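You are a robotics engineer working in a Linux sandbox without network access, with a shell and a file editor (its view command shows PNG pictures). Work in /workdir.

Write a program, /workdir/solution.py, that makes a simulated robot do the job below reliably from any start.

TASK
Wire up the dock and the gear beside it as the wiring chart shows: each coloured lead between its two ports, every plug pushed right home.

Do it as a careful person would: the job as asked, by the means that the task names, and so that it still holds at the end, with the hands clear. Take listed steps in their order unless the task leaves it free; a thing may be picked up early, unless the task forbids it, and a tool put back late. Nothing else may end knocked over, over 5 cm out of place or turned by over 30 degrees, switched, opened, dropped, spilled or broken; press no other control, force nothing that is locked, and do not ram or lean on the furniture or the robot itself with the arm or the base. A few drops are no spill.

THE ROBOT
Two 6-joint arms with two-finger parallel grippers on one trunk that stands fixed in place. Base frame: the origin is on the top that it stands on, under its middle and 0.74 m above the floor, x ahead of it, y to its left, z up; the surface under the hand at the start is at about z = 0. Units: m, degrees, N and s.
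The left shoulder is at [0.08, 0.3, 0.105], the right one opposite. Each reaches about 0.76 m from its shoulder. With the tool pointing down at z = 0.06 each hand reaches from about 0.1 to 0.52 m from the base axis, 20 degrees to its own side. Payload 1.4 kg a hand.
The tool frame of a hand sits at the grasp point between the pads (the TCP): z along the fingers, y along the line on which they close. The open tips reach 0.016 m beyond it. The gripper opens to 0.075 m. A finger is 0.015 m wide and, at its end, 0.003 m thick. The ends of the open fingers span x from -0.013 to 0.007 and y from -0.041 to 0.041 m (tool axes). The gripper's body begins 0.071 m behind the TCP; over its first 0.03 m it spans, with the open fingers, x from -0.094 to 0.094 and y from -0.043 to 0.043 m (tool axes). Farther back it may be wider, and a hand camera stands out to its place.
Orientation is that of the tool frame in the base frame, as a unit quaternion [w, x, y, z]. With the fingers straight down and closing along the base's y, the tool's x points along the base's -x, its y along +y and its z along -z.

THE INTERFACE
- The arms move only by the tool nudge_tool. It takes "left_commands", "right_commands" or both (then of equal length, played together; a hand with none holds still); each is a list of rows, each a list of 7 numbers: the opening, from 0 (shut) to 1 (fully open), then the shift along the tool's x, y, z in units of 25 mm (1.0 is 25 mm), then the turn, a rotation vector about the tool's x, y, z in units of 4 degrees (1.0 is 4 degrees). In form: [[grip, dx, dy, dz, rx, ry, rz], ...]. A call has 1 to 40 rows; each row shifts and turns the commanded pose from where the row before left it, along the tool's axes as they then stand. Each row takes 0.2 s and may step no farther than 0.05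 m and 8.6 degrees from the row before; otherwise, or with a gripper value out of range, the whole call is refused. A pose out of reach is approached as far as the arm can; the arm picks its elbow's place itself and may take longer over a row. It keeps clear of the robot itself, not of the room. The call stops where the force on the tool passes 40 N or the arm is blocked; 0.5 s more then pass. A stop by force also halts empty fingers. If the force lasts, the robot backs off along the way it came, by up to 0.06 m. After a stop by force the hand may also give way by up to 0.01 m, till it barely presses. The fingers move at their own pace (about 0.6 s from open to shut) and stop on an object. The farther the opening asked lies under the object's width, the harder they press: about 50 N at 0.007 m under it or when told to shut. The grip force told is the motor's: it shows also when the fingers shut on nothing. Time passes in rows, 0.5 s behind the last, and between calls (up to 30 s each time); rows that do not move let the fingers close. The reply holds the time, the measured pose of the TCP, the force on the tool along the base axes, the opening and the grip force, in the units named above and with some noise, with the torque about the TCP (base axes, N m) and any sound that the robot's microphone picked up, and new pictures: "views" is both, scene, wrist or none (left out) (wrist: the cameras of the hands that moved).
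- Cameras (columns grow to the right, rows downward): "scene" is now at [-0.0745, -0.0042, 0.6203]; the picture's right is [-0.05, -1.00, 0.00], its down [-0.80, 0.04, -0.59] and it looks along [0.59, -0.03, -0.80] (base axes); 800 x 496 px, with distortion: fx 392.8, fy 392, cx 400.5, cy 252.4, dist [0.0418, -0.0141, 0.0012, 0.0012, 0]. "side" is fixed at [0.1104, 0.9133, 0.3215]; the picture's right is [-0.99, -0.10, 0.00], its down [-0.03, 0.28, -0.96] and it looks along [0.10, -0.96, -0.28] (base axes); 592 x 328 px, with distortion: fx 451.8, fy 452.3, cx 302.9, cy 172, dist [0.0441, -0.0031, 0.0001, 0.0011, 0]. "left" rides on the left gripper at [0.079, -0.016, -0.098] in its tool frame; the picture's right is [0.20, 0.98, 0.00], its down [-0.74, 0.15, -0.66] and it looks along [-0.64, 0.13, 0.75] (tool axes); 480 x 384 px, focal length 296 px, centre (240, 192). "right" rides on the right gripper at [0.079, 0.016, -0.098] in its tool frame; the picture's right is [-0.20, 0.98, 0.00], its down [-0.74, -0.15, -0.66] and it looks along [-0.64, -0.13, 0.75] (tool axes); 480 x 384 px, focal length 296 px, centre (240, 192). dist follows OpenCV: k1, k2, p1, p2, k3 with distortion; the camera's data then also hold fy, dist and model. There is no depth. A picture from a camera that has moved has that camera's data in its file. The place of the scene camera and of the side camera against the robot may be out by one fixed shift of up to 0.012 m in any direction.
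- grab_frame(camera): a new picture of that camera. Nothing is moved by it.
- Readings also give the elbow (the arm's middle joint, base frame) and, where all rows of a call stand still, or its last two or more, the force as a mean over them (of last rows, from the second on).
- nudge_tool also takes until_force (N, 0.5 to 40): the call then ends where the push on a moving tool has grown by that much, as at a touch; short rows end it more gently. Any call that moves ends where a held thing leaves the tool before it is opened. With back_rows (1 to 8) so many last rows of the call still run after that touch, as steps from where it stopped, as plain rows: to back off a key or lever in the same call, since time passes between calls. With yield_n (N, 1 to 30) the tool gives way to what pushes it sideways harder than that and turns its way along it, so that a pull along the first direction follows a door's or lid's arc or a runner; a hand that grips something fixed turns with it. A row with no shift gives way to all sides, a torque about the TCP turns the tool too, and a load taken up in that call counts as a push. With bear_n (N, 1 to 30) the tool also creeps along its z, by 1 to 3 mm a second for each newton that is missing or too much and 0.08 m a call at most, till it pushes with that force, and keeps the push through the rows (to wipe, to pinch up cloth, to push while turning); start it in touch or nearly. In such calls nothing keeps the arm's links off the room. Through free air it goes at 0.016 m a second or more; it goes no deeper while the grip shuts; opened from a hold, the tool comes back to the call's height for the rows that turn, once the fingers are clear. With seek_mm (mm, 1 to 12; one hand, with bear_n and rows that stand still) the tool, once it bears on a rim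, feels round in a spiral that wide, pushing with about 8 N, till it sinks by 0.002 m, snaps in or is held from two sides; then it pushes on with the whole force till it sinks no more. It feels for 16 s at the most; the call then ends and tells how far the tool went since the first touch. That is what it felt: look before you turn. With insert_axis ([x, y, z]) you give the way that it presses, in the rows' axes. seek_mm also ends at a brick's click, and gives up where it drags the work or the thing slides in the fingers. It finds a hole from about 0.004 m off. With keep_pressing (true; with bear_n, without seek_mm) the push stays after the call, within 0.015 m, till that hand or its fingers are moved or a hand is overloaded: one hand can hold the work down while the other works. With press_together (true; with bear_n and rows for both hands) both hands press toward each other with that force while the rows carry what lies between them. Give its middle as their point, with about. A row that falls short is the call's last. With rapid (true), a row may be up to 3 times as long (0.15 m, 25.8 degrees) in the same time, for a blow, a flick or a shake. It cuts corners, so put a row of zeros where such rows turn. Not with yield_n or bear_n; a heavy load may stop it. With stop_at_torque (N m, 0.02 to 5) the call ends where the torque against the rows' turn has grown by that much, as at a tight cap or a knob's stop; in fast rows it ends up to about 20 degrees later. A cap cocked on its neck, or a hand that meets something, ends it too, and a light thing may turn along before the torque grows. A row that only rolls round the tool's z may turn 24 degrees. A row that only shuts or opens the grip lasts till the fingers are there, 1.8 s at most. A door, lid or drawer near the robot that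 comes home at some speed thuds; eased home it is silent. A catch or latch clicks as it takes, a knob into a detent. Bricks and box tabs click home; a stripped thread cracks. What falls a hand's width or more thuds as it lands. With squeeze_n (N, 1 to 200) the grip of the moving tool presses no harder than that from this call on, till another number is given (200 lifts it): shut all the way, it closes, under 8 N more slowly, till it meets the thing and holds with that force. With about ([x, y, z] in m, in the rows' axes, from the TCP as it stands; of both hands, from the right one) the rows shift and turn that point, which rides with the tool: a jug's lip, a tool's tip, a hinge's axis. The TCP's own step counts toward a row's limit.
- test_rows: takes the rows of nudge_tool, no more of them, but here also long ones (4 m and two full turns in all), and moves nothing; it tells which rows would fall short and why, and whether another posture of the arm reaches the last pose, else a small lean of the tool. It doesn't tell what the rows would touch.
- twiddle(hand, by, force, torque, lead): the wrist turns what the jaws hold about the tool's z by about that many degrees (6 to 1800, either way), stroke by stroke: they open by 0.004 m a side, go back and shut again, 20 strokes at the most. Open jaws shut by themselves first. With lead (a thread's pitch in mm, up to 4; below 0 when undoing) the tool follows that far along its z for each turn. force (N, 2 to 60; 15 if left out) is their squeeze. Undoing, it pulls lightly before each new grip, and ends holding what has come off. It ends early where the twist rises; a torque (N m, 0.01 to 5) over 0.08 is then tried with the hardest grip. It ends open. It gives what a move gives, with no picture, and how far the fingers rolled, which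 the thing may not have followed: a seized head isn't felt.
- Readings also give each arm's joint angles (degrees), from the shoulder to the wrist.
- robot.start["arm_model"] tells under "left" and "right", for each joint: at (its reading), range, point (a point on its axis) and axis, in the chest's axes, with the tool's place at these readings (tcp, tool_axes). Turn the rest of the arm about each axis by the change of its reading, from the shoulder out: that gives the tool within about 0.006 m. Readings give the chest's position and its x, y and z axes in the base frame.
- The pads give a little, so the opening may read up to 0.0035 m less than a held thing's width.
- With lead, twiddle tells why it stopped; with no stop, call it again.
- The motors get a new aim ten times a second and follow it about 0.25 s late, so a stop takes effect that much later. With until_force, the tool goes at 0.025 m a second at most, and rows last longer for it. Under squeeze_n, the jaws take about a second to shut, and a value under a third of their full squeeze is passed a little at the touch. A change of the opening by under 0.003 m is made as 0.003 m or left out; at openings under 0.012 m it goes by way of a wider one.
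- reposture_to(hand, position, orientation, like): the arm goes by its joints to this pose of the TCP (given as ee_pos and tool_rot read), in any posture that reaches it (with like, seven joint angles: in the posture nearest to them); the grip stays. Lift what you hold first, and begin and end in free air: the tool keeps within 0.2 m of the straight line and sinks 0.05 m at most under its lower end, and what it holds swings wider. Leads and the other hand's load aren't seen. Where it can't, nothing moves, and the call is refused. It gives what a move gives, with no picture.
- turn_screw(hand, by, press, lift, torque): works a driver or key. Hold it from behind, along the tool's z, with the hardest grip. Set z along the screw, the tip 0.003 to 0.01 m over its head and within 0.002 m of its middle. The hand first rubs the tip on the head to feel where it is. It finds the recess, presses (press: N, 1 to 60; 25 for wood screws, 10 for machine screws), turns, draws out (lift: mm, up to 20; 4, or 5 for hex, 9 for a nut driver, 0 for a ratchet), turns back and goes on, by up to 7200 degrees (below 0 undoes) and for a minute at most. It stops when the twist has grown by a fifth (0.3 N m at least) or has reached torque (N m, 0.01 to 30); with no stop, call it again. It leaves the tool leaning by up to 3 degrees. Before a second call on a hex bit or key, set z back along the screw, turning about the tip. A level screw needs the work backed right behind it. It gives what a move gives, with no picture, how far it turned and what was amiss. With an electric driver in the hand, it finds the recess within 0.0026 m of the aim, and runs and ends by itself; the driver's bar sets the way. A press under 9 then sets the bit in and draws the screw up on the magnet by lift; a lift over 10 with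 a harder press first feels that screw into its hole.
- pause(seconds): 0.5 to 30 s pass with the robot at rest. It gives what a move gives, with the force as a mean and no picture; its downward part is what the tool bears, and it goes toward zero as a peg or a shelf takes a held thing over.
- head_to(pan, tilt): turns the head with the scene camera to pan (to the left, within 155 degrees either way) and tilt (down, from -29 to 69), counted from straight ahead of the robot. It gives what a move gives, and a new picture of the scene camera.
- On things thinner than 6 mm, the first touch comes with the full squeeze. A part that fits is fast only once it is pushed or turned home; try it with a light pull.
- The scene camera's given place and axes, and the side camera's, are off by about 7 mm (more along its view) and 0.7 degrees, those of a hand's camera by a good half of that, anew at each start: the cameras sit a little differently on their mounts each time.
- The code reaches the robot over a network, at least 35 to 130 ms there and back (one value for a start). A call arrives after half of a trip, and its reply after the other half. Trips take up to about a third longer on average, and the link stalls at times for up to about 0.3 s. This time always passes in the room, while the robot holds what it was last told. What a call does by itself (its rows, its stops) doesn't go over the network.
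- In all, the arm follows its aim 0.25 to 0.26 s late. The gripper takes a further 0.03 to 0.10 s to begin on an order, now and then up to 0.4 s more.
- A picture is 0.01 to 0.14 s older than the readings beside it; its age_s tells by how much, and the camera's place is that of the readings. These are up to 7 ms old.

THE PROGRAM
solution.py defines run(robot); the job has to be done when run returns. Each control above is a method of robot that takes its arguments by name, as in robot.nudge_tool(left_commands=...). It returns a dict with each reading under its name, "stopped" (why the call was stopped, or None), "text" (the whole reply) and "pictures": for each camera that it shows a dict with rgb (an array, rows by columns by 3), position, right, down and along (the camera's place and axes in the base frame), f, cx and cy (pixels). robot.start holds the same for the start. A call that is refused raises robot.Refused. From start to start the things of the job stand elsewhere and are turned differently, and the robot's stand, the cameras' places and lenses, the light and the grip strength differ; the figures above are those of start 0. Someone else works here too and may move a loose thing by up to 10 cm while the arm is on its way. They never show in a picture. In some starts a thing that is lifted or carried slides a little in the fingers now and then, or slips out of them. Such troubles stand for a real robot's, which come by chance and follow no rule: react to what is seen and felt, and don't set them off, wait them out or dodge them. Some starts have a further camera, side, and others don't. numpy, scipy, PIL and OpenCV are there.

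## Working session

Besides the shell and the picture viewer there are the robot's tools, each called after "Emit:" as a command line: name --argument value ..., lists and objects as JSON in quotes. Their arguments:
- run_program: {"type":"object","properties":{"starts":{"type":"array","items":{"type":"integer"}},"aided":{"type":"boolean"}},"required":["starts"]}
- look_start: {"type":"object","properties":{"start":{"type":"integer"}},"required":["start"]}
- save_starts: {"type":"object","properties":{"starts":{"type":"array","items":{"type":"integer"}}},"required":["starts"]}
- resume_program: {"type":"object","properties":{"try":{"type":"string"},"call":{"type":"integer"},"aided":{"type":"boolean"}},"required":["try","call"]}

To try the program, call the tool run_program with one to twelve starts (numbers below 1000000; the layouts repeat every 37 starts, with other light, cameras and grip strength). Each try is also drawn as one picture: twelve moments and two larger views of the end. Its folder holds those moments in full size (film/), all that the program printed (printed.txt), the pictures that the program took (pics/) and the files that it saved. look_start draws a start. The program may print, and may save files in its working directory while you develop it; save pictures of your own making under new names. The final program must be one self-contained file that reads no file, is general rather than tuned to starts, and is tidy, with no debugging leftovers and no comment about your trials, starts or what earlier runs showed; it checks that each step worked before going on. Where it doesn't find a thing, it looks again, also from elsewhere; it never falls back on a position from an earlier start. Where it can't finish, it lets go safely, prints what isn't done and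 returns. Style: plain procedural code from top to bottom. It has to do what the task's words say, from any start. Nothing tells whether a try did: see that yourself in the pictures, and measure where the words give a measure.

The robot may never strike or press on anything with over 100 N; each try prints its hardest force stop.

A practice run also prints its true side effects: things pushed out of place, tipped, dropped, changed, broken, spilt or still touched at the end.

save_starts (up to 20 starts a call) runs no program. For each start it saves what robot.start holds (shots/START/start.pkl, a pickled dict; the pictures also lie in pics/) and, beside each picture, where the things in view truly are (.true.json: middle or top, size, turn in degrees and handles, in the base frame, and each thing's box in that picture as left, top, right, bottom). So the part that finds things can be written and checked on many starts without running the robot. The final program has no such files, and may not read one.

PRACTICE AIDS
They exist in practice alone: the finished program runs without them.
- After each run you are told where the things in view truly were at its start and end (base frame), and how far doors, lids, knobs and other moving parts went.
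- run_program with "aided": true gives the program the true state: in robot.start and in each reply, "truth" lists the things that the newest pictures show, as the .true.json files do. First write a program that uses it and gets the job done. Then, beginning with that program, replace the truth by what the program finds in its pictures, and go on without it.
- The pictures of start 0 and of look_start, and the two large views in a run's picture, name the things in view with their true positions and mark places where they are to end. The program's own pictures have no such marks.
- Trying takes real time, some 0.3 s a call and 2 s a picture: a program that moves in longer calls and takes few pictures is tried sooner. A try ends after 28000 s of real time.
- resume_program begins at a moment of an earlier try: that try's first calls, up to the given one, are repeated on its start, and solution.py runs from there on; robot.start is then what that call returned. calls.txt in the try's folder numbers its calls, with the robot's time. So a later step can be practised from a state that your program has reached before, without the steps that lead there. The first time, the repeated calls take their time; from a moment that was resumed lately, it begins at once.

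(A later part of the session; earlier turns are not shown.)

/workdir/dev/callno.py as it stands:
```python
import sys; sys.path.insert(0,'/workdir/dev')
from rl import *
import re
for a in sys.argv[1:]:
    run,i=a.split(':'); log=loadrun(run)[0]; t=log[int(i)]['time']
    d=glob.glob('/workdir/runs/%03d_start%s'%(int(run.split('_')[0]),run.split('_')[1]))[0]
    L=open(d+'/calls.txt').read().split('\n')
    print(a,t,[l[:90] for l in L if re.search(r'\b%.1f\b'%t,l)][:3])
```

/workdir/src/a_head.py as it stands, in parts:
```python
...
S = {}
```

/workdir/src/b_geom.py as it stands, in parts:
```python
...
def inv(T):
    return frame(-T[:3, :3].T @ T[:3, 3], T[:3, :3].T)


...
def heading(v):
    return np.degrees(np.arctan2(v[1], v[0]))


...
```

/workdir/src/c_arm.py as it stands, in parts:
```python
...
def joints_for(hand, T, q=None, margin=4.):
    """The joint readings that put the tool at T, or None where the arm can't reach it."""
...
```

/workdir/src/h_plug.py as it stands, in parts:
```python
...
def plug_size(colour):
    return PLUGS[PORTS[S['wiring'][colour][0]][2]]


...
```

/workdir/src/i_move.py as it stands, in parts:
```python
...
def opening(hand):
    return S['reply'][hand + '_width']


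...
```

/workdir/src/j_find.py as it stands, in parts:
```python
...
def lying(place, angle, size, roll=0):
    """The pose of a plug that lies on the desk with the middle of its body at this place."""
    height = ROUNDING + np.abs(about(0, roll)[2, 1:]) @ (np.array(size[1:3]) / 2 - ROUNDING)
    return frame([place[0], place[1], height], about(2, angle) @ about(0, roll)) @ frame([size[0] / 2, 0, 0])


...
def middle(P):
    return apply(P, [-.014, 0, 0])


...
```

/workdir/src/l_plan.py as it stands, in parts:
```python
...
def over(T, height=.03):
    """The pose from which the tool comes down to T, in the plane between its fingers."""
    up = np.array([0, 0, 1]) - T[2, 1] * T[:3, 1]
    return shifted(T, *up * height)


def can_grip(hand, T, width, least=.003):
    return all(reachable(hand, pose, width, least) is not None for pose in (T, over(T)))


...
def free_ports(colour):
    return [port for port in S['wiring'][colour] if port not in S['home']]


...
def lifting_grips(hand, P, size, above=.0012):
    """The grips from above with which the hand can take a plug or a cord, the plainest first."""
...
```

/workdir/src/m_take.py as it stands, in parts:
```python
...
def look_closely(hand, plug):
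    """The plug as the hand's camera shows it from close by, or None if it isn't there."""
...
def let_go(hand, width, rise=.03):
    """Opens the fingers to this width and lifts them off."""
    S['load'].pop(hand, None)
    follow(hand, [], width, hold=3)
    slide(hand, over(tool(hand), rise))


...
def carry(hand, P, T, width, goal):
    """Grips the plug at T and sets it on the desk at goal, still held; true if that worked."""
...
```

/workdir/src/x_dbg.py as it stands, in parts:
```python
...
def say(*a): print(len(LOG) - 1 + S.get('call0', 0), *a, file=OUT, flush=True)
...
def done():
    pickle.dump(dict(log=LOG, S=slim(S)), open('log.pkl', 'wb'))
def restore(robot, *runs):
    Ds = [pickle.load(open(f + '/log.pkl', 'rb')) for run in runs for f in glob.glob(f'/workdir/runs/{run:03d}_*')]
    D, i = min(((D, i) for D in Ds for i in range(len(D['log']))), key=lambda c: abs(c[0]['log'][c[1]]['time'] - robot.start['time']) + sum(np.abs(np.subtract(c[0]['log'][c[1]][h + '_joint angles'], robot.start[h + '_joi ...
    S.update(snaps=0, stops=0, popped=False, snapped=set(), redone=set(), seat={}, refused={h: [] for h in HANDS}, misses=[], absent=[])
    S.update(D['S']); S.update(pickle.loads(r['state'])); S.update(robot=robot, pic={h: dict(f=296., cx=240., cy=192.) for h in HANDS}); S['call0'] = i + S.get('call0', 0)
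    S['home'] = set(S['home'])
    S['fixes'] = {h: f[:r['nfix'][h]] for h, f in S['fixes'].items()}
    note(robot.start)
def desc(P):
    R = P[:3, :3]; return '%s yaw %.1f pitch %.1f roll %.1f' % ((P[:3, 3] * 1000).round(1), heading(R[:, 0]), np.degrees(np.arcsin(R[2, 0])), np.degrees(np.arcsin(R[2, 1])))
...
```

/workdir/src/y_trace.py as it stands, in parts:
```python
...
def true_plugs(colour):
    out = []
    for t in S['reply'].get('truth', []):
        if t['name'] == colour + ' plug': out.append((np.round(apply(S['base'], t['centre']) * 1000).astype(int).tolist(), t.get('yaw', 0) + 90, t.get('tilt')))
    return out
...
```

```bash
cd /workdir; python3 dev/callno.py 53_145:255 53_111:330 53_118:398 53_145:577;  W=160 ./lg 53_145 246 258; W=160 ./lg 53_118 389 401; cat > src/t8.py <<'E'
def truth_pose(colour, near):
    return min((c for c, yaw, tilt in true_plugs(colour) if c[2] < 22), key=lambda c: np.linalg.norm(np.array(c[:2]) / 1000 - near[:2]), default=None)

CASES = {145: ('red', (-.132, -.152), [(-.066, .064, 131), (-.066, .064, 131)]),
         1145: ('red', (-.134, -.018), [(-.12, -.122, 0), (-.12, -.242, 0), (-.12, -.02, 0), (-.12, -.342, 0), (-.29, -.18, 90), (-.29, -.18, -90), (-.12, -.242, 0)]),
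         111: ('yellow', (-.142, -.256), [(-.175, -.052, 133), (-.175, -.052, 133)]),
         118: ('yellow', (-.157, -.077), [(-.245, -.362, 31), (-.245, -.362, 31)])}

def run(robot):
    restore(robot, 53)
    try:
        key = {255: 145, 330: 111, 398: 118}.get(min((255, 330, 398, 577), key=lambda c: abs(c - S['call0'])), 1145)
        colour, near, goals = CASES[key]
        size = plug_size(colour)
        plug = dict(colour=colour, ports=free_ports(colour), P=lying(near, 0, size))
        hand = 'right'
        for x, y, yaw in goals + goals[-1:]:
            seen = look_closely(hand, plug)
            if not seen:
                c = truth_pose(colour, middle(plug['P']))
                say('LOST', c)
                seen = look_closely(hand, dict(plug, P=lying(np.array(c[:2]) / 1000, heading(plug['P'][:, 0]), size)))
            if not seen: break
            plug = seen
            say('PROBE', desc(plug['P']))
            P, goal = plug['P'], lying((x, y), yaw, size)
            for T, width in islice(lifting_grips(hand, P, size), 24):
                half = lying((middle(P)[:2] + (x, y)) / 2, (heading(P[:, 0]) + yaw) / 2, size)
                if can_grip(hand, goal @ inv(P) @ T, width) and joints_for(hand, over(half @ inv(P) @ T)) is not None:
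                    r = carry(hand, P, T, width, goal)
                    say('TIP', 'was', opening(hand), 'now to', x, y, yaw, r)
                    let_go(hand, width)
                    plug = dict(plug, P=goal)
                    break
    finally: done()
E
./mk t8.py
```

```text
53_145:255 370.6 ['255 370.6 s head_to']
53_111:330 501.1 ['343 501.1 s head_to']
53_118:398 660.2 ['668 660.2 s head_to']
53_145:577 851.0 ['653 851.0 s head_to']
246 rear_rise right red -> None tilt 45.5 tcp in plug [-26.4 0 12.1]
246 plug_in right red 7 -> False
250 put_away right 7 -> None
258 look_closely right -> red [-132.5 -152.8 6] yaw 8.7 sure 0.78 clutter 0
389 rear_rise right yellow -> None tilt 45.2 tcp in plug [-26.9 0 11]
389 plug_in right yellow 5 -> False
393 put_away right 5 -> None
401 look_closely right -> yellow [-157.9 -77.7 7] yaw 21.4 sure 0.96 clutter 5x86x90x94x98
```

```bash
cd /workdir && ls && wc -l src/*.py && cat src/t8.py && cat mk mkfinal
```

```text
an
dev
lg
mk
mkfinal
old
pics
runs
shots
solution.py
src
start0
v
     9 src/a_head.py
    82 src/b_geom.py
    62 src/c_arm.py
   129 src/d_row.py
    31 src/d_scene.py
    67 src/e_cal.py
    91 src/f_room.py
    43 src/g_finger.py
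   118 src/h_plug.py
   152 src/i_move.py
   188 src/j_find.py
   124 src/k_ready.py
    98 src/l_plan.py
   241 src/m_take.py
   311 src/n_insert.py
   222 src/o_run.py
    14 src/p_main.py
    10 src/t1.py
     4 src/t2.py
    12 src/t3.py
    14 src/t4.py
    17 src/t5.py
    18 src/t6.py
     7 src/t7.py
    35 src/t8.py
    36 src/x_dbg.py
    41 src/y_trace.py
  2176 total
def truth_pose(colour, near):
    return min((c for c, yaw, tilt in true_plugs(colour) if c[2] < 22), key=lambda c: np.linalg.norm(np.array(c[:2]) / 1000 - near[:2]), default=None)

CASES = {145: ('red', (-.132, -.152), [(-.066, .064, 131), (-.066, .064, 131)]),
         1145: ('red', (-.134, -.018), [(-.12, -.122, 0), (-.12, -.242, 0), (-.12, -.02, 0), (-.12, -.342, 0), (-.29, -.18, 90), (-.29, -.18, -90), (-.12, -.242, 0)]),
         111: ('yellow', (-.142, -.256), [(-.175, -.052, 133), (-.175, -.052, 133)]),
         118: ('yellow', (-.157, -.077), [(-.245, -.362, 31), (-.245, -.362, 31)])}

def run(robot):
    restore(robot, 53)
    try:
        key = {255: 145, 330: 111, 398: 118}.get(min((255, 330, 398, 577), key=lambda c: abs(c - S['call0'])), 1145)
        colour, near, goals = CASES[key]
        size = plug_size(colour)
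        plug = dict(colour=colour, ports=free_ports(colour), P=lying(near, 0, size))
        hand = 'right'
        for x, y, yaw in goals + goals[-1:]:
            seen = look_closely(hand, plug)
            if not seen:
                c = truth_pose(colour, middle(plug['P']))
                say('LOST', c)
                seen = look_closely(hand, dict(plug, P=lying(np.array(c[:2]) / 1000, heading(plug['P'][:, 0]), size)))
            if not seen: break
            plug = seen
            say('PROBE', desc(plug['P']))
            P, goal = plug['P'], lying((x, y), yaw, size)
            for T, width in islice(lifting_grips(hand, P, size), 24):
                half = lying((middle(P)[:2] + (x, y)) / 2, (heading(P[:, 0]) + yaw) / 2, size)
                if can_grip(hand, goal @ inv(P) @ T, width) and joints_for(hand, over(half @ inv(P) @ T)) is not None:
                    r = carry(hand, P, T, width, goal)
                    say('TIP', 'was', opening(hand), 'now to', x, y, yaw, r)
                    let_go(hand, width)
                    plug = dict(plug, P=goal)
                    break
    finally: done()
#!/bin/bash
cd /workdir/src; cat [a-w]_*.py x_dbg.py y_trace.py $1 > ../solution.py
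#!/bin/bash
cd /workdir/src; cat [a-w]_*.py > ../solution.py
```

```bash
cd /workdir && cat src/m_take.py
```

```text
# ---------------------------------------------------------------- taking and moving loose plugs

def hand_view(hand, centre, reach):
    pic, C = S['pic'][hand], camera(hand)
    hidden = finger_mask(hand) | solid_mask(pic, C, [HANDS[hand == 'left']])
    return make_view(pic, C, hidden, centre[:2] - reach, centre[:2] + reach, .001)


def in_sight(eye, place):
    """True if no device stands between the eye and this place."""
    ray = np.linspace(eye, place, 30)[:22, None]
    return not ((ray > BOXES[:, :3] - .006) & (ray < BOXES[:, 3:] + .006)).all(2).any()


def look_at(hand, place, yaw, variant=0, lift=0.):
    """Takes a picture of this place of the desk from close above, if possible along the heading yaw."""
    bearing = heading(place - S['arm'][hand]['points'][0])
    yaw, lift = bearing + np.clip(wrap(yaw - bearing), -95, 95), max(lift, .016 if S['home'] and place[0] > -.15 else 0)
    turns = np.roll([yaw, (yaw + bearing) / 2, bearing, 0, bearing + 50, bearing - 50], -variant).tolist()
    stances = ((10, .02, .05), (0, .01, .05), (15, .05, .07), (25, .075, .075), (-15, -.01, .065), (40, .11, .085))
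    for aside in (0, .04, .08):
        for (tilt, ahead, z), turn in product(stances, turns + [bearing + 90, bearing - 90] * (aside > 0)):
            aim = apply(frame([place[0], place[1], z + lift], about(2, bearing)), [aside, 0, 0])
            T = frame(aim, about(2, turn)) @ frame([-ahead, 0, 0], tool_rot(0, tilt))
            C = T @ S['mount'][hand]
            u, v = project(S['pic'][hand], C, place)[0]
            shown = in_sight(C[:3, 3], place) and (not aside or 50 < u < 430 and 40 < v < 200)
            if shown and travel(hand, reachable(hand, T, OPEN, .008), OPEN, look=True):
                return hand_view(hand, place, .12 + lift)
    return None


def look_closely(hand, plug):
    """The plug as the hand's camera shows it from close by, or None if it isn't there."""
    least = .4 if plug.get('sure', 0) > .7 else .5
    for variant in (0, 1, 2):
        place = middle(plug['P'])
        view = look_at(hand, place, heading(plug['P'][:, 0]), variant)
        found = find_plugs(view, plug['colour']) if view else []
        if found:
            plug = {**plug, **max(found, key=lambda seen: min(seen['sure'], .7) - 6 * np.linalg.norm(middle(seen['P']) - place))}
            if np.linalg.norm(middle(plug['P']) - place) < .035 and plug['sure'] > least:
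                return plug
        elif variant:
            break
    S['absent'].append((plug['colour'], place))
    return None


def let_go(hand, width, rise=.03):
    """Opens the fingers to this width and lifts them off."""
    S['load'].pop(hand, None)
    follow(hand, [], width, hold=3)
    slide(hand, over(tool(hand), rise))


def shut_at(hand, T):
    """Comes the last bit down to T, eases off if the fingertips lean on the desk, and shuts them; gives the width of what they hold."""
    creep(hand, T, hold=1)
    if force(hand)[2] > 15:
        follow(hand, [(S['aim'][hand] + S['q'][hand]) / 2])
    follow(hand, [], 0, hold=5)
    return opening(hand)


def take(hand, T, width):
    """Comes down to T with the fingers open to this width and shuts them; gives the width of what they hold."""
    if not travel(hand, joints_for(hand, over(T)), width, hold=1):
        return None
    return shut_at(hand, T if slide(hand, over(T, .006), hold=2, step=.012) else tool(hand))


def fits(width, size):
    return width is not None and -.0023 < width - size < .0006


def fast_ends(colour):
    """Where the lead's cord leaves a plug that is in."""
    return [np.array([-.04, PORTS[port][3]]) for port in S['home'].intersection(S['wiring'][colour])]


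def bare_places(colour, view, near, beside_own=False, reach=.28):
    """Bare spots of the desk within the reach of the lead's cord, from the nearest on."""
    spots = bare_spots(view, .022, colour if beside_own else None)
    spots = spots[(spots[:, 0] < -.08) & (spots[:, 0] > -.33) & (spots[:, 1] < .5)]
    spots = spots[cdist(spots, [S['arm'][hand]['points'][0, :2] for hand in HANDS]).min(1) > .18]
    for end in fast_ends(colour):
        spots = spots[np.linalg.norm(spots - end, axis=1) < reach]
    while len(spots):
        spot = spots[np.argmin(np.linalg.norm(spots - near[:2], axis=1))]
        spots = spots[np.linalg.norm(spots - spot, axis=1) > .03]
        yield spot


def put_away(hand, port, view):
    """Lays down the plug meant for this port if the hand still holds it, in the open if it can get there, and notes where to look for it."""
    colour = colour_of(port)
    ends = np.r_[FINGER[0], apply(S['load'][hand], [[.012, 0, -.003], [0, 0, -.007], [-.028, 0, -.007]])]
    R = tool_rot(heading(tool(hand)[:, 1]) - 90, 38)
    if opening(hand) > .001:
        for spot in islice(bare_places(colour, view, np.array([-.17, tool(hand)[1, 3]])), 30):
            T = frame([*spot, .002 - (ends @ R[2]).min()], R)
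            if can_grip(hand, T, .025) and travel(hand, joints_for(hand, over(T))):
                slide(hand, T, until_force=15)
                break
        else:
            slide(hand, shifted(tool(hand), dz=.012 - apply(tool(hand), ends)[:, 2].min()), until_force=15)
    P = tool(hand) @ S['load'][hand]
    S['laid'] = dict(colour=colour, ports=[port], P=lying(middle(P), heading(P[:, 0]), plug_size(colour)))
    let_go(hand, .028)


def carry(hand, P, T, width, goal):
    """Grips the plug at T and sets it on the desk at goal, still held; true if that worked."""
    held, there = take(hand, T, width), goal @ inv(P) @ T
    if held is not None and held > .008:
        S['load'][hand] = inv(T) @ P
        if slide(hand, over(T, .025)) and travel(hand, joints_for(hand, over(there, .025))):
            return slide(hand, there, hold=1, until_force=25) and opening(hand) > .008
        slide(hand, shifted(tool(hand), dz=T[2, 3] + .002 - tool(hand)[2, 3]))
    return False


def regrip_plan(hand, plug, view, crossed, crowded):
    """A grip from above, a better pose for the plug on the desk, and the direct plan from there; None if there are none."""
    colour, P, size = plug['colour'], plug['P'], plug_size(plug['colour'])
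    grips = [(T, width) for T, width in islice(lifting_grips(hand, P, size, .005 if crowded else .0012), 8) if T[:3, 1] @ P[:3, 1] > 0]
    if grips and any(serves(hand, port) for port in plug['ports']):
        spots = list(islice(bare_places(colour, view, apply(P, [.06, 0, 0]) if crossed else middle(P), True), 25))
        for spot in [middle(P)] * int(P[0, 3] < -.06 and not crossed and not crowded) + spots:
            for angle in sorted(range(-90, 91, 18), key=lambda angle: abs(wrap(angle - heading(P[:, 0])))):
                goal = lying(spot, angle, size)
                for plan in direct_plans(plug, goal, [hand]):
                    for T, width in grips:
                        if can_grip(hand, goal @ inv(P) @ T, width):
                            return T, width, goal, plan
    return None


def take_in_two_grips(hand, plug, T, width, goal, plan):
    """Moves the plug to goal, and changes the grip there with the fingers loosely round it, since its cord would swing it back."""
    if not carry(hand, plug['P'], T, width, goal):
        return None
    follow(hand, [], opening(hand) + .004, hold=2)
    slide(hand, shifted(plan['T'], dz=.002), hold=2)
    return shut_at(hand, plan['T'])


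def better_poses(plug, view, tries):
    """Poses nearer to the plug's port, each with the pose halfway there and the pose that it must be possible to take it from.
    They turn it the way that uncurls its cord: right ahead, or only a little if the cord swings it back; any way round as a last resort.
    A plug that its twisted cord holds on edge goes to either side of its mate in turn, where the cord takes another shape."""
    colour, place, size = plug['colour'], middle(plug['P'])[:2], plug_size(plug['colour'])
    port = min(plug['ports'], key=lambda port: abs(PORTS[port][3] - place[1]))
    side = 45 if port == S['wiring'][colour][0] else -45
    start = wrap(heading(plug['P'][:, 0]) - side) + side
    ahead, little = sorted(range(-90, 91, 30), key=abs), start - np.sign(start) * np.array([40, 20, 0])
    near = np.array([-.17, PORTS[port][3]])
    for end in fast_ends(colour) if abs(roll_of(plug['P'])) > 50 else ():
        near = end + [-.08, (.06, -.06, .16, -.16)[tries % 4]]
    for angles, uncurl in [(ahead, True), (little, True)][::(-1) ** tries] + [(ahead, False)]:
        for spot, angle in product(islice(bare_places(colour, view, near, reach=.38), tries // 2, 80), angles):
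            goal = lying(spot, angle, size)
            if all(np.linalg.norm(apply(goal, [-.094, 0, 0])[:2] - end) < .31 for end in fast_ends(colour)):
                halfway = lying((place + spot) / 2, (start + angle) / 2, size) if uncurl else goal
                yield goal, halfway, goal if angles is ahead else lying(spot, start, size)


def pass_on(hand, plug, view, tries):
    """Lays the plug where a hand that serves its port can take it; gives its new pose, or None. One that stands on edge is tipped over."""
    size, roll = plug_size(plug['colour']), abs(roll_of(plug['P']))
    P = lying(middle(plug['P']), heading(plug['P'][:, 0]), size)
    tip_over = frame([0, 0, .008], about(0, 45 * (-1) ** (tries + tries // 4))) if roll > 50 else np.eye(4)
    grips = list(islice(lifting_grips(hand, P, size), 6))
    for goal, halfway, settled in better_poses(plug, view, tries) if grips else ():
        for T, width in grips:
            if joints_for(hand, over(halfway @ inv(P) @ T)) is not None and can_grip(hand, goal @ tip_over @ inv(P) @ T, width):
                if min(steps_needed(other, plug, settled) for other in HANDS) > (settled is not goal):
                    break
                done = carry(hand, P, T, width, goal @ tip_over)
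                let_go(hand, width)
                return goal if done else None
    return None


def pinches(hand, plug, behind):
    """Grips on a free stretch of the cord, if possible this far behind the body's front, with that piece's pose and distance from the plug's middle."""
    cord, marks, colour = plug['cord'], plug['marks'], plug['colour']
    zone = np.array([(x, y, 0) for x in np.arange(-.021, -.006, .002) for y in np.arange(-.01, .0101, .002)])
    others, options = [other for other in COLOURS if other != colour], []
    for n in range(1, len(cord) - 1):
        piece = lying(cord[n], heading(cord[n - 1] - cord[n + 1]), CORD)
        alike = covered(plug['view'], apply(piece, zone), [colour]) * (abs(zone[:, 1]) > .005)
        beside, above = (covered(plug['view'], apply(piece, zone + [0, 0, z]), others) for z in (0, .014))
        if marks[n - 1:n + 1].min() > .2 and np.maximum(beside, alike).mean() < .08:
            awkward = 300 * max(0, cord[n, 0] + .03) - 12 * min(marks[n], .5) + 30 * (.046 + .008 * n < behind) + 10 * (above.mean() > .08)
            options.append((n + awkward, n, piece))
    for _, n, piece in sorted(options):
        for T, width in islice(lifting_grips(hand, piece, CORD, -.001), 3):
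            yield T, width, piece, .032 + .008 * n


def pinch_cord(hand, T, width):
    """Shuts the fingertips on the cord at T, pressed to the desk the more the hand leans; true if they hold it."""
    for deeper in .005 * abs(T[2, 1]) + np.array([0, .003]):
        held = take(hand, shifted(T, dz=-deeper), width)
        if held is None or held > .0012:
            return held is not None
        let_go(hand, width)
    return False


def drag_ways(hand, plug, view, crossed_at):
    """Pinches with a shift that draws the plug to a bare spot and leaves the cord slack, and whether that shift crosses another lead.
    Those that don't cross one and that pull along the cord come first."""
    colour, place, ways = plug['colour'], middle(plug['P'])[:2], []
    spots = islice(bare_places(colour, view, apply(plug['P'], [-.08 - crossed_at, 0, 0]), True), 40)
    spots = [spot for spot in spots if np.linalg.norm(spot - place) > .045]
    for (n, (T, width, piece, trail)), (m, spot) in product(enumerate(islice(pinches(hand, plug, crossed_at + .014), 18)), enumerate(spots)):
        pinch, slack = middle(piece)[:2], plug.get('length', CORD_LENGTH) - trail
        shift = spot + (spot - place) * trail / np.linalg.norm(spot - place) - pinch
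        if all(np.linalg.norm(pinch + shift - end) <= max(slack, np.linalg.norm(pinch - end)) for end in fast_ends(colour)):
            path = np.c_[pinch + np.linspace(0, 1, 120)[:, None] * shift, np.full(120, .004)]
            snags = bool(covered(view, path, [other for other in COLOURS if other != colour]).max() > .5)
            bend = abs(wrap(heading(shift) - heading(-piece[:, 0])))
            ways.append((2 * n + m + 60 * snags + max(0, bend - 70) / 2, T, width, shift, snags, lying(spot, heading(place - spot), plug_size(colour))))
    return [way[1:] for way in sorted(ways, key=lambda way: way[0])]


def drag_cord(hand, plug, view, crossed_at=0, must=True):
    """Pinches the cord behind the plug and draws the plug out into the open; gives where the plug should then lie, or None.
    It passes over other leads only if it must."""
    for T, width, shift, snags, goal in drag_ways(hand, plug, view, crossed_at):
        there, lift = shifted(T, *shift), .025 if snags else .01
        if (must or not snags) and can_grip(hand, there, width) and reachable(hand, over(shifted(T, *shift / 2), lift), width, .001) is not None:
            done = pinch_cord(hand, T, width) and slide(hand, over(T, lift)) and slide(hand, over(there, lift), step=.015)
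            let_go(hand, .02)
            return goal if done else plug['P']
    return None
```

```bash
cd /workdir && cat src/o_run.py src/p_main.py
```

```text
# ---------------------------------------------------------------- the job
# S['misses'] lists the tries that failed, each by the lead's colour, the place and the hand.
# S['absent'] lists the colours and places where a close look showed no plug.
# S['laid'] is the plug that had to be laid down last.

def misses(colour):
    return [miss for miss in S['misses'] if miss[0] == colour]


def best_hand(plug):
    """The hand that can plug it in directly, or else after a change of grip, or else one that can at least move it."""
    colour, P = plug['colour'], plug['P']

    def effort(hand):
        steps = (0, .15, .4, .8)[steps_needed(hand, plug, P)]
        reach = np.linalg.norm((P[:3, 3] - S['arm'][hand]['points'][0])[:2])
        across = min(abs(PORTS[port][3] - S['arm'][hand]['points'][0, 1]) for port in plug['ports'])
        failed = sum(miss[2] == hand for miss in misses(colour))
        return steps + .3 * abs(reach - .27) + 3 * max(0, reach - .48) + .4 * across + .1 * failed ** 2
    return min(HANDS, key=effort)


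def pick_up(plug, view):
    """Gets the plug into a hand, ready for its port, after moving it to a handier place if need be; gives that plan, or None."""
    size, drags, fumble = plug_size(plug['colour']), 0, None
    passes = len(misses(plug['colour']))
    for _ in range(7):
        hand = S['last hand'] = best_hand(plug)
        park(HANDS[hand == 'left'])
        plug = look_closely(hand, plug)
        if plug is None:
            return None
        backs, crowd = [back for back in crossings(plug) if back < .07], crowding(plug)
        plug['P'] = rolled_pose(plug, fumble) if fumble else plug['P']
        crossed, crowded, rolled = bool(backs), crowd > 25, abs(roll_of(plug['P'])) > 1
        blocked, fumble = min(backs, default=1) < .04 or crowd > 130 or fumble is not None and not rolled, None
        P = drag_cord(hand, plug, view, max(backs + [0]), blocked) if (crossed or blocked) and drags < 2 else None
        if P is not None:
            plug, drags = dict(plug, P=P), drags + 1
            continue
        P, plan = plug['P'], next(direct_plans(plug, plug['P'], [hand]), None)
        steps = regrip_plan(hand, plug, view, crossed, crowded) if (crossed or crowded or not plan) and not rolled else None
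        if steps:
            held, (P, plan) = take_in_two_grips(hand, plug, *steps), steps[2:]
        elif plan:
            held = take(hand, plan['T'], plan['width'])
        else:
            P, passes = pass_on(hand, plug, view, passes), passes + 1
            P = drag_cord(hand, plug, view) if P is None else P
            if P is None:
                return None
            plug = dict(plug, P=P)
            continue
        if fits(held, size[1]):
            S['load'][hand] = gripped(tool(hand), P)
            slide(hand, over(plan['T'], .04))
            return plan
        let_go(hand, plan['width'])
        plug = dict(plug, P=lying(middle(P if held else plug['P']), heading((P if held else plug['P'])[:, 0]), size))
        fumble = 0 if held is None else held if held > .008 else None
    return None


def wire(plug, view):
    """Gets one plug into a free port of its lead; true if it went in."""
    plan = pick_up(plug, view)
    if plan is None:
        return False
    hand, port = plan['hand'], plan['port']
    if plug_in(hand, plug['colour'], port):
        leave_plug(hand, port)
    else:
        lost = opening(hand) < .008
        put_away(hand, port, view)
        if not lost:
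            return False
    check_port(port, view)
    return port in S['home']


def ports_for(plug, plugs):
    """The ports that this plug may go to: of two plugs side by side the left one takes the left port, or the cord would loop.
    If the lead's other plug doesn't show, it may lie on a side that is hidden."""
    ports, P, view = free_ports(plug['colour']), plug['P'], plug['view']
    mates = [inv(P) @ other['P'] for other in plugs if other['colour'] == plug['colour'] and other is not plug and other['sure'] > .5]
    sides = [M[1, 3] for M in mates if M[0, 0] > .3 and np.linalg.norm(M[:2, 3]) < .16][:1]
    if not mates:
        sides = [y for y in (-.053, .053) if sample(view['hidden'], project(view['pic'], view['C'], apply(P, [-.014, y, 0]))).all()]
    return [ports[int(sides[0] > 0)]] if len(sides) == 1 and len(ports) == 2 else ports


def noted(notes, plug):
    return sum(note[0] == plug['colour'] and np.linalg.norm(note[1] - middle(plug['P'])) < .025 for note in notes)


def choose_plug(view):
    """The plug to do next: of a lead that is begun, or one close to the fronts, or one whose lead will not come to lie on other plugs."""
    plugs = [plug for colour in COLOURS if free_ports(colour) for plug in find_plugs(view, colour)[:len(free_ports(colour)) + 1]]
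    plugs = [plug for plug in plugs if plug['sure'] > .45]
    for plug in plugs:
        plug['ports'] = ports_for(plug, plugs)

    def rank(plug):
        colour, place = plug['colour'], middle(plug['P'])
        left, right = (PORTS[port][3] for port in S['wiring'][colour])
        x, y = np.reshape([middle(other['P'])[:2] for other in plugs if other['colour'] != colour and other['sure'] > .5], (-1, 2)).T
        buried = .1 * (right - .02 < y) * (y < left + .02) * (x > -.25) + .25 * (np.minimum(abs(y - left), abs(y - right)) < .06) * (x > -.11)
        failed = .06 * len(misses(colour)) + .3 * (noted(S['misses'], plug) // 2 + noted(S['absent'], plug))
        urgent = .3 * (len(free_ports(colour)) == 1) + .3 * (place[0] > -.05 and place[1] < .2 and plug['sure'] > .6) + .1 * place[0]
        return failed + buried.sum() - urgent + .25 * (left + right) + .02 * len(plug['ports']) + max(0, .6 - plug['sure']) * 2
    return min([plug for plug in plugs if noted(S['absent'], plug) < (4 if plug['sure'] > .7 else 2)], key=rank, default=None)


def hand_near(place):
    hand = min(HANDS, key=lambda hand: abs(np.linalg.norm(place[:2] - S['arm'][hand]['points'][0, :2]) - .28))
    park(HANDS[hand == 'left'])
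    return hand


def cord_in_view(view, colour, near, ahead, steps):
    """The cord that runs in this direction from near this point on, as far as it can be seen."""
    traces = []
    for x, y in product((.038, .023), np.linspace(-.012, .012, 7)):
        cord, marks = trace_cord(view, colour, frame(np.r_[near, 0], about(2, heading(-ahead))) @ frame([x, y, 0]), steps)
        clear = (marks > .15) & ~sample(view['hidden'], project(view['pic'], view['C'], np.insert(cord, 2, .003, axis=1)))
        seen = np.r_[0, np.flatnonzero(clear[1:] & clear[:-1]) + 1]
        end = seen[np.r_[np.diff(seen) > 7, True].argmax()] + 1
        traces.append((cord[:end], marks[:end]))
    return max(traces, key=lambda trace: trace[1].sum())


def cord_from_afar(view, colour, plug):
    """The lead's cord as the scene camera shows it, running toward this plug or else toward a loose end, and the length that lies before it."""
    if plug:
        cord = cord_in_view(plug['view'], colour, apply(plug['P'], [-.038, 0, 0])[:2], -plug['P'][:2, 0], 30)[0]
        if len(cord) > 13:
            return cord[::-1], CORD_LENGTH - .032 - .008 * len(cord)
    for port in S['home'].intersection(S['wiring'][colour]):
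        eye, rear = view['C'][:3, 3], apply(port_pose(port), [-.038, 0, 0])
        return cord_in_view(view, colour, (eye + (rear - eye) * eye[2] / (eye[2] - rear[2]))[:2], np.array([-1, 0]), 52)[0], 0
    spots = view['low'] + np.argwhere(desk_map(view, colour) * view['seen'] > .6) * view['cell']
    traces = [cord_in_view(view, colour, spot, way, 40) for spot in spots[::len(spots) // 8 + 1] for way in np.r_[np.eye(2), -np.eye(2)]]
    return sorted(traces, key=lambda trace: -trace[1].sum())[len(misses(colour)) % 3][0] if traces else [], 0


def follow_lead(colour, stuck=None):
    """Follows the cord to a loose end. If no plug shows there, or one that is stuck, draws that end out. Gives the plug to go for, or None."""
    view = desk_view(0)
    far, before = cord_from_afar(view, colour, stuck)
    for n in range(len(far) - 8, 5, -6):
        hand = hand_near(far[n])
        close = look_at(hand, np.r_[far[n], 0], heading(far[n] - far[n - 2]), 0, .02)
        if close is None:
            continue
        for plug in find_plugs(close, colour):
            if plug['sure'] > .5 and not noted(S['absent'] + S['misses'], plug):
                return plug
        cord, marks = cord_in_view(close, colour, far[n - 4], far[n - 2] - far[n - 4], 18)
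        if len(cord) > 5:
            end = dict(colour=colour, P=lying(2 * cord[-1] - cord[-4], heading(cord[-1] - cord[-4]), plug_size(colour)), view=close)
            P = drag_cord(hand, dict(end, cord=cord[::-1], marks=marks[::-1], length=before + .008 * (n - 4 + len(cord))), view, .04)
            if P is not None:
                return dict(end, P=P)
    return None


def search_desk(colour, view):
    """Looks over the desk with the hands' cameras for a plug that the scene camera can't make out, the likeliest places first."""
    shown = desk_map(view, colour) * view['seen']
    chance = cv2.GaussianBlur(shown, (0, 0), .006 / view['cell']) + .12 * (1 - view['seen'])
    places = view['low'] + np.moveaxis(np.indices(chance.shape), 0, 2) * view['cell']
    chance[(places[..., 0] > -.04) | (places[..., 0] < -.38) | (abs(places[..., 1]) > .56)] = -1
    while chance.max() >= 0:
        place = places[np.unravel_index(chance.argmax(), chance.shape)]
        chance[np.linalg.norm(places - place, axis=2) < .12] = -1
        hand = hand_near(place)
        close = look_at(hand, np.r_[place, 0], 0, len(S['misses']), .04)
        for plug in find_plugs(close, colour) if close else ():
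            found = plug['sure'] > .45 and noted(S['absent'], plug) < 2 and look_closely(hand, plug)
            if found:
                return found
    return None


def next_plug(view, variant):
    """The plug to go for: one that was just laid down, or the best one in view, or else one that a search turns up."""
    laid, S['laid'] = S['laid'], None
    if laid and variant < 3:
        near = [plug for plug in find_plugs(view, laid['colour']) if plug['sure'] > .5 and np.linalg.norm(middle(plug['P']) - middle(laid['P'])) < .1]
        return dict(min(near, key=lambda plug: np.linalg.norm(middle(plug['P']) - middle(laid['P'])), default=laid), ports=laid['ports'])
    plug = choose_plug(view)
    if plug and noted(S['misses'], plug) > noted(S['absent'], plug) and len(misses(plug['colour'])) % 2:
        found = follow_lead(plug['colour'], plug)
    elif plug is None and variant:
        colours = [colour for colour in COLOURS if free_ports(colour)]
        colour = colours[variant % len(colours)]
        found = variant % 3 and follow_lead(colour) or search_desk(colour, view)
    else:
        return plug
    return dict(found, ports=free_ports(found['colour'])) if found else plug


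def wire_all(rounds=45):
    S['misses'], S['absent'], S['laid'], variant = [], [], None, 0
    for _ in range(rounds):
        view = desk_view(variant)
        if S['popped'] or len(S['home']) == len(PORTS):
            check_ports(sorted(S['home']), view)
            if len(S['home']) == len(PORTS):
                return
            view = desk_view(variant)
        plug = next_plug(view, variant)
        if plug and wire(plug, view):
            S['misses'], variant = [miss for miss in S['misses'] if miss[0] != plug['colour']], 0
            continue
        if plug:
            S['misses'].append((plug['colour'], middle(plug['P']), S['last hand']))
        elif variant:
            check_ports(range(len(PORTS)), view)
        variant += 1


def run(robot):
    begin(robot)
    trouble = get_ready()
    if trouble:
        print('Nothing is wired:', trouble)
    else:
        wire_all()
        for port, (device, label, *_) in enumerate(PORTS):
            if port not in S['home']:
                print(f'Not done: the {colour_of(port)} lead is not in the {label} port of the {device}')
    for hand in HANDS:
        park(hand)
```

Emit:
resume_program --try "runs/053_start145" --call 255 --aided true

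```text
start 145: the program ran to its end; ended at 417 s after 30 calls; force stops 0; side effects: none; picture: runs/057_start145/film.png
truly, at the start (base frame, m): green lead middle [0.376, 0.283, 0.003]; green plug middle [0.401, 0.43, 0.006], turned -21.0 degrees; green plug middle [0.449, 0.406, 0.006], turned -18.0 degrees; blue lead middle [0.373, 0.324, 0.005]; blue plug middle [0.289, 0.444, 0.006], turned 21.0 degrees; blue plug middle [0.34, 0.459, 0.006], turned 25.0 degrees; red lead middle [0.437, -0.065, 0.003]; red plug middle [0.385, 0.051, 0.006], turned 39.0 degrees; red plug middle [0.431, 0.078, 0.006], turned 39.0 degrees; yellow lead middle [0.309, -0.175, 0.003]; yellow plug middle [0.3, -0.027, 0.007], turned -6.0 degrees; yellow plug middle [0.35, -0.04, 0.007], turned -6.0 degrees; black lead middle [0.421, -0.5, 0.003]; black plug middle [0.365, -0.364, 0.007], turned 12.0 degrees; black plug middle [0.418, -0.361, 0.007], turned 12.0 degrees; purple lead middle [0.437, -0.349, 0.029]
truly, at the end (base frame, m): green lead middle [0.376, 0.283, 0.003]; green plug middle [0.401, 0.43, 0.006], turned -21.0 degrees; green plug middle [0.449, 0.406, 0.006], turned -18.0 degrees; blue lead middle [0.373, 0.324, 0.005]; blue plug middle [0.289, 0.444, 0.006], turned 21.0 degrees; blue plug middle [0.34, 0.459, 0.006], turned 25.0 degrees; red lead middle [0.421, -0.076, 0.006]; red plug middle [0.37, 0.036, 0.006], turned 34.0 degrees; red plug middle [0.406, 0.072, 0.01], turned 7.0 degrees; yellow lead middle [0.31, -0.175, 0.003]; yellow plug middle [0.3, -0.027, 0.007], turned -6.0 degrees; yellow plug middle [0.35, -0.041, 0.007], turned -6.0 degrees; black lead middle [0.341, -0.246, 0.012]; black plug middle [0.456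, -0.085, 0.03], turned -90.0 degrees; black plug middle [0.456, -0.396, 0.03], turned -90.0 degrees; purple lead middle [0.402, -0.401, 0.014]
```

Emit:
resume_program --try "runs/053_start111" --call 343 --aided true

```text
start 111: the program ran to its end; ended at 549 s after 30 calls; force stops 0; side effects: none; picture: runs/058_start111/film.png
truly, at the start (base frame, m): green lead middle [0.418, 0.267, 0.003]; green plug middle [0.342, 0.387, 0.006], turned 33.0 degrees; green plug middle [0.39, 0.409, 0.006], turned 33.0 degrees; blue lead middle [0.259, 0.239, 0.003]; blue plug middle [0.212, 0.378, 0.006], turned 9.0 degrees; blue plug middle [0.265, 0.378, 0.006], turned 9.0 degrees; red lead middle [0.388, -0.039, 0.003]; red plug middle [0.404, 0.066, 0.006], turned 24.0 degrees; red plug middle [0.455, 0.08, 0.006], turned 24.0 degrees; yellow lead middle [0.232, -0.033, 0.003]; yellow plug middle [0.203, 0.113, 0.007], turned 1.0 degrees; yellow plug middle [0.255, 0.106, 0.007], turned 1.0 degrees; black lead middle [0.309, -0.342, 0.004]; black plug middle [0.233, -0.213, 0.007], turned 18.0 degrees; black plug middle [0.288, -0.207, 0.007], turned 24.0 degrees; purple lead middle [0.337, -0.264, 0.003]
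truly, at the end (base frame, m): green lead middle [0.418, 0.267, 0.003]; green plug middle [0.342, 0.387, 0.006], turned 33.0 degrees; green plug middle [0.39, 0.409, 0.006], turned 33.0 degrees; blue lead middle [0.259, 0.239, 0.003]; blue plug middle [0.212, 0.378, 0.006], turned 9.0 degrees; blue plug middle [0.265, 0.378, 0.006], turned 9.0 degrees; red lead middle [0.326, 0.043, 0.013]; red plug middle [0.455, 0.115, 0.03], turned -90.0 degrees; red plug middle [0.455, -0.067, 0.03], turned -90.0 degrees; yellow lead middle [0.296, 0.05, 0.011]; yellow plug middle [0.458, 0.065, 0.03], turned -90.0 degrees; yellow plug middle [0.301, 0.051, 0.01], turned -38.0 degrees; black lead middle [0.339, -0.145, 0.014]; black plug middle [0.455, 0.015, 0.029], turned -89.0 degrees; black plug middle [0.456, -0.296, 0.03], turned -90.0 degrees; purple lead middle [0.319, -0.277, 0.011]
```

Emit:
resume_program --try "runs/053_start118" --call 668 --aided true

```text
start 118: the program ran to its end; ended at 707 s after 36 calls; force stops 0; side effects: none; picture: runs/059_start118/film.png
truly, at the start (base frame, m): green lead middle [0.418, 0.015, 0.003]; green plug middle [0.381, 0.16, 0.006], turned 4.0 degrees; green plug middle [0.434, 0.156, 0.006], turned 4.0 degrees; blue lead middle [0.137, 0.02, 0.003]; blue plug middle [0.102, 0.163, 0.006], turned 4.0 degrees; blue plug middle [0.154, 0.158, 0.006], turned 4.0 degrees; red lead middle [0.279, -0.169, 0.003]; red plug middle [0.329, -0.031, 0.006], turned -30.0 degrees; red plug middle [0.37, -0.064, 0.006], turned -30.0 degrees; yellow lead middle [0.277, -0.283, 0.005]; yellow plug middle [0.237, -0.141, 0.007], turned 5.0 degrees; yellow plug middle [0.29, -0.142, 0.007], turned 6.0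 degrees; black lead middle [0.234, -0.369, 0.003]; black plug middle [0.136, -0.258, 0.007], turned 33.0 degrees; black plug middle [0.185, -0.241, 0.007], turned 29.0 degrees; purple lead middle [0.425, -0.46, 0.003]
truly, at the end (base frame, m): green lead middle [0.418, 0.015, 0.003]; green plug middle [0.381, 0.16, 0.006], turned 4.0 degrees; green plug middle [0.434, 0.156, 0.006], turned 4.0 degrees; blue lead middle [0.137, 0.02, 0.003]; blue plug middle [0.102, 0.163, 0.006], turned 4.0 degrees; blue plug middle [0.154, 0.158, 0.006], turned 4.0 degrees; red lead middle [0.291, -0.176, 0.003]; red plug middle [0.328, -0.032, 0.006], turned -24.0 degrees; red plug middle [0.37, -0.064, 0.006], turned -26.0 degrees; yellow lead middle [0.314, -0.412, 0.01]; yellow plug middle [0.457, -0.352, 0.03], turned -90.0 degrees; yellow plug middle [0.221, -0.444, 0.009], turned 157.0 degrees; black lead middle [0.289, -0.401, 0.01]; black plug middle [0.134, -0.254, 0.007], turned 53.0 degrees; black plug middle [0.456, -0.496, 0.03], turned -91.0 degrees; purple lead middle [0.331, -0.486, 0.012]
```

```bash
cd /workdir && for r in 057_start145 058_start111 059_start118; do echo $r; grep -E "PROBE|TIP|LOST" runs/$r/dbg.txt | cut -c1-200; done
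```

```text
057_start145
256 PROBE [-133.8 -153.2    6. ] yaw 12.8 pitch 0.0 roll 0.0
263 TIP was 0.0111 now to -0.066 0.064 131 True
266 PROBE [-45.9  81.    6. ] yaw 83.6 pitch 0.0 roll 0.0
273 TIP was 0.0111 now to -0.066 0.064 131 True
276 PROBE [-57.1  77.2   6. ] yaw 93.4 pitch 0.0 roll 0.0
283 TIP was 0.0111 now to -0.066 0.064 131 True
058_start111
331 PROBE [-142.8 -257.7    7. ] yaw 5.7 pitch 0.0 roll 0.0
338 TIP was 0.0132 now to -0.175 -0.052 133 True
341 PROBE [-172.5  -56.     7. ] yaw 101.3 pitch 0.0 roll 0.0
348 TIP was 0.0132 now to -0.175 -0.052 133 True
351 PROBE [-176.4  -48.5    7. ] yaw 114.1 pitch 0.0 roll 0.0
358 TIP was 0.013 now to -0.175 -0.052 133 True
059_start118
399 PROBE [-158.3  -79.4    7. ] yaw 22.7 pitch 0.0 roll 0.0
406 TIP was 0.013 now to -0.245 -0.362 31 True
409 PROBE [-245.5 -346.5    7. ] yaw 68.7 pitch 0.0 roll 0.0
416 TIP was 0.0128 now to -0.245 -0.362 31 True
419 PROBE [-243.2 -345.1    7. ] yaw 67.6 pitch 0.0 roll 0.0
426 TIP was 0.013 now to -0.245 -0.362 31 True
```

```bash
cd /workdir && ls runs/057_start145 runs/057_start145/film runs/057_start145/pics | head -60; cat dev/two.py dev/sc.py
```

```text
runs/057_start145:
calls.txt
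dbg.txt
film
film.png
log.pkl
pics
printed.txt
solution.py

runs/057_start145/film:
00_0s.png
01_25s.png
02_48s.png
03_73s.png
04_95s.png
05_126s.png
06_150s.png
07_190s.png
08_238s.png
09_295s.png
10_366s.png
11_417s.png

runs/057_start145/pics:
295_scene.json
295_scene.png
296_right.json
296_right.png
306_right.json
306_right.png
317_right.json
317_right.png
import sys; sys.path.insert(0,'/workdir/dev')
from rl import *
# cols scale run:idx ...
cols=int(sys.argv[1]); sc=float(sys.argv[2]); ims=[]; logs={}
for a in sys.argv[3:]:
    r,i=a.split(':'); i=int(i)
    if r not in logs: logs[r]=loadrun(r)[0]
    while not logs[r][i]['pictures']: i+=1
    im=up(pic(logs[r][i]))
    if im.shape[1]>500: im=im[60:444,160:640]
    ims.append(lab(cv2.resize(im,None,fx=sc,fy=sc,interpolation=cv2.INTER_CUBIC if sc>1 else cv2.INTER_AREA),f'{r}:{i}'))
mont(ims,cols,'/workdir/v/a.png')
# cols x0 y0 w h scale run:idx ... : crops of the last scene picture at or before idx
import sys; sys.path.insert(0,'/workdir/dev')
from rl import *
cols,x0,y0,w,h=map(int,sys.argv[1:6]); sc=float(sys.argv[6]); ims=[]; logs={}
for a in sys.argv[7:]:
    r,i=a.split(':'); i=int(i)
    if r not in logs: logs[r]=loadrun(r)[0]
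    while 'scene' not in logs[r][i]['pictures']: i-=1
    im=up(pic(logs[r][i],'scene'))[y0:y0+h,x0:x0+w]
    ims.append(lab(cv2.resize(im,None,fx=sc,fy=sc,interpolation=cv2.INTER_CUBIC),f'{r}:{i}'))
mont(ims,cols,'/workdir/v/a.png')
```

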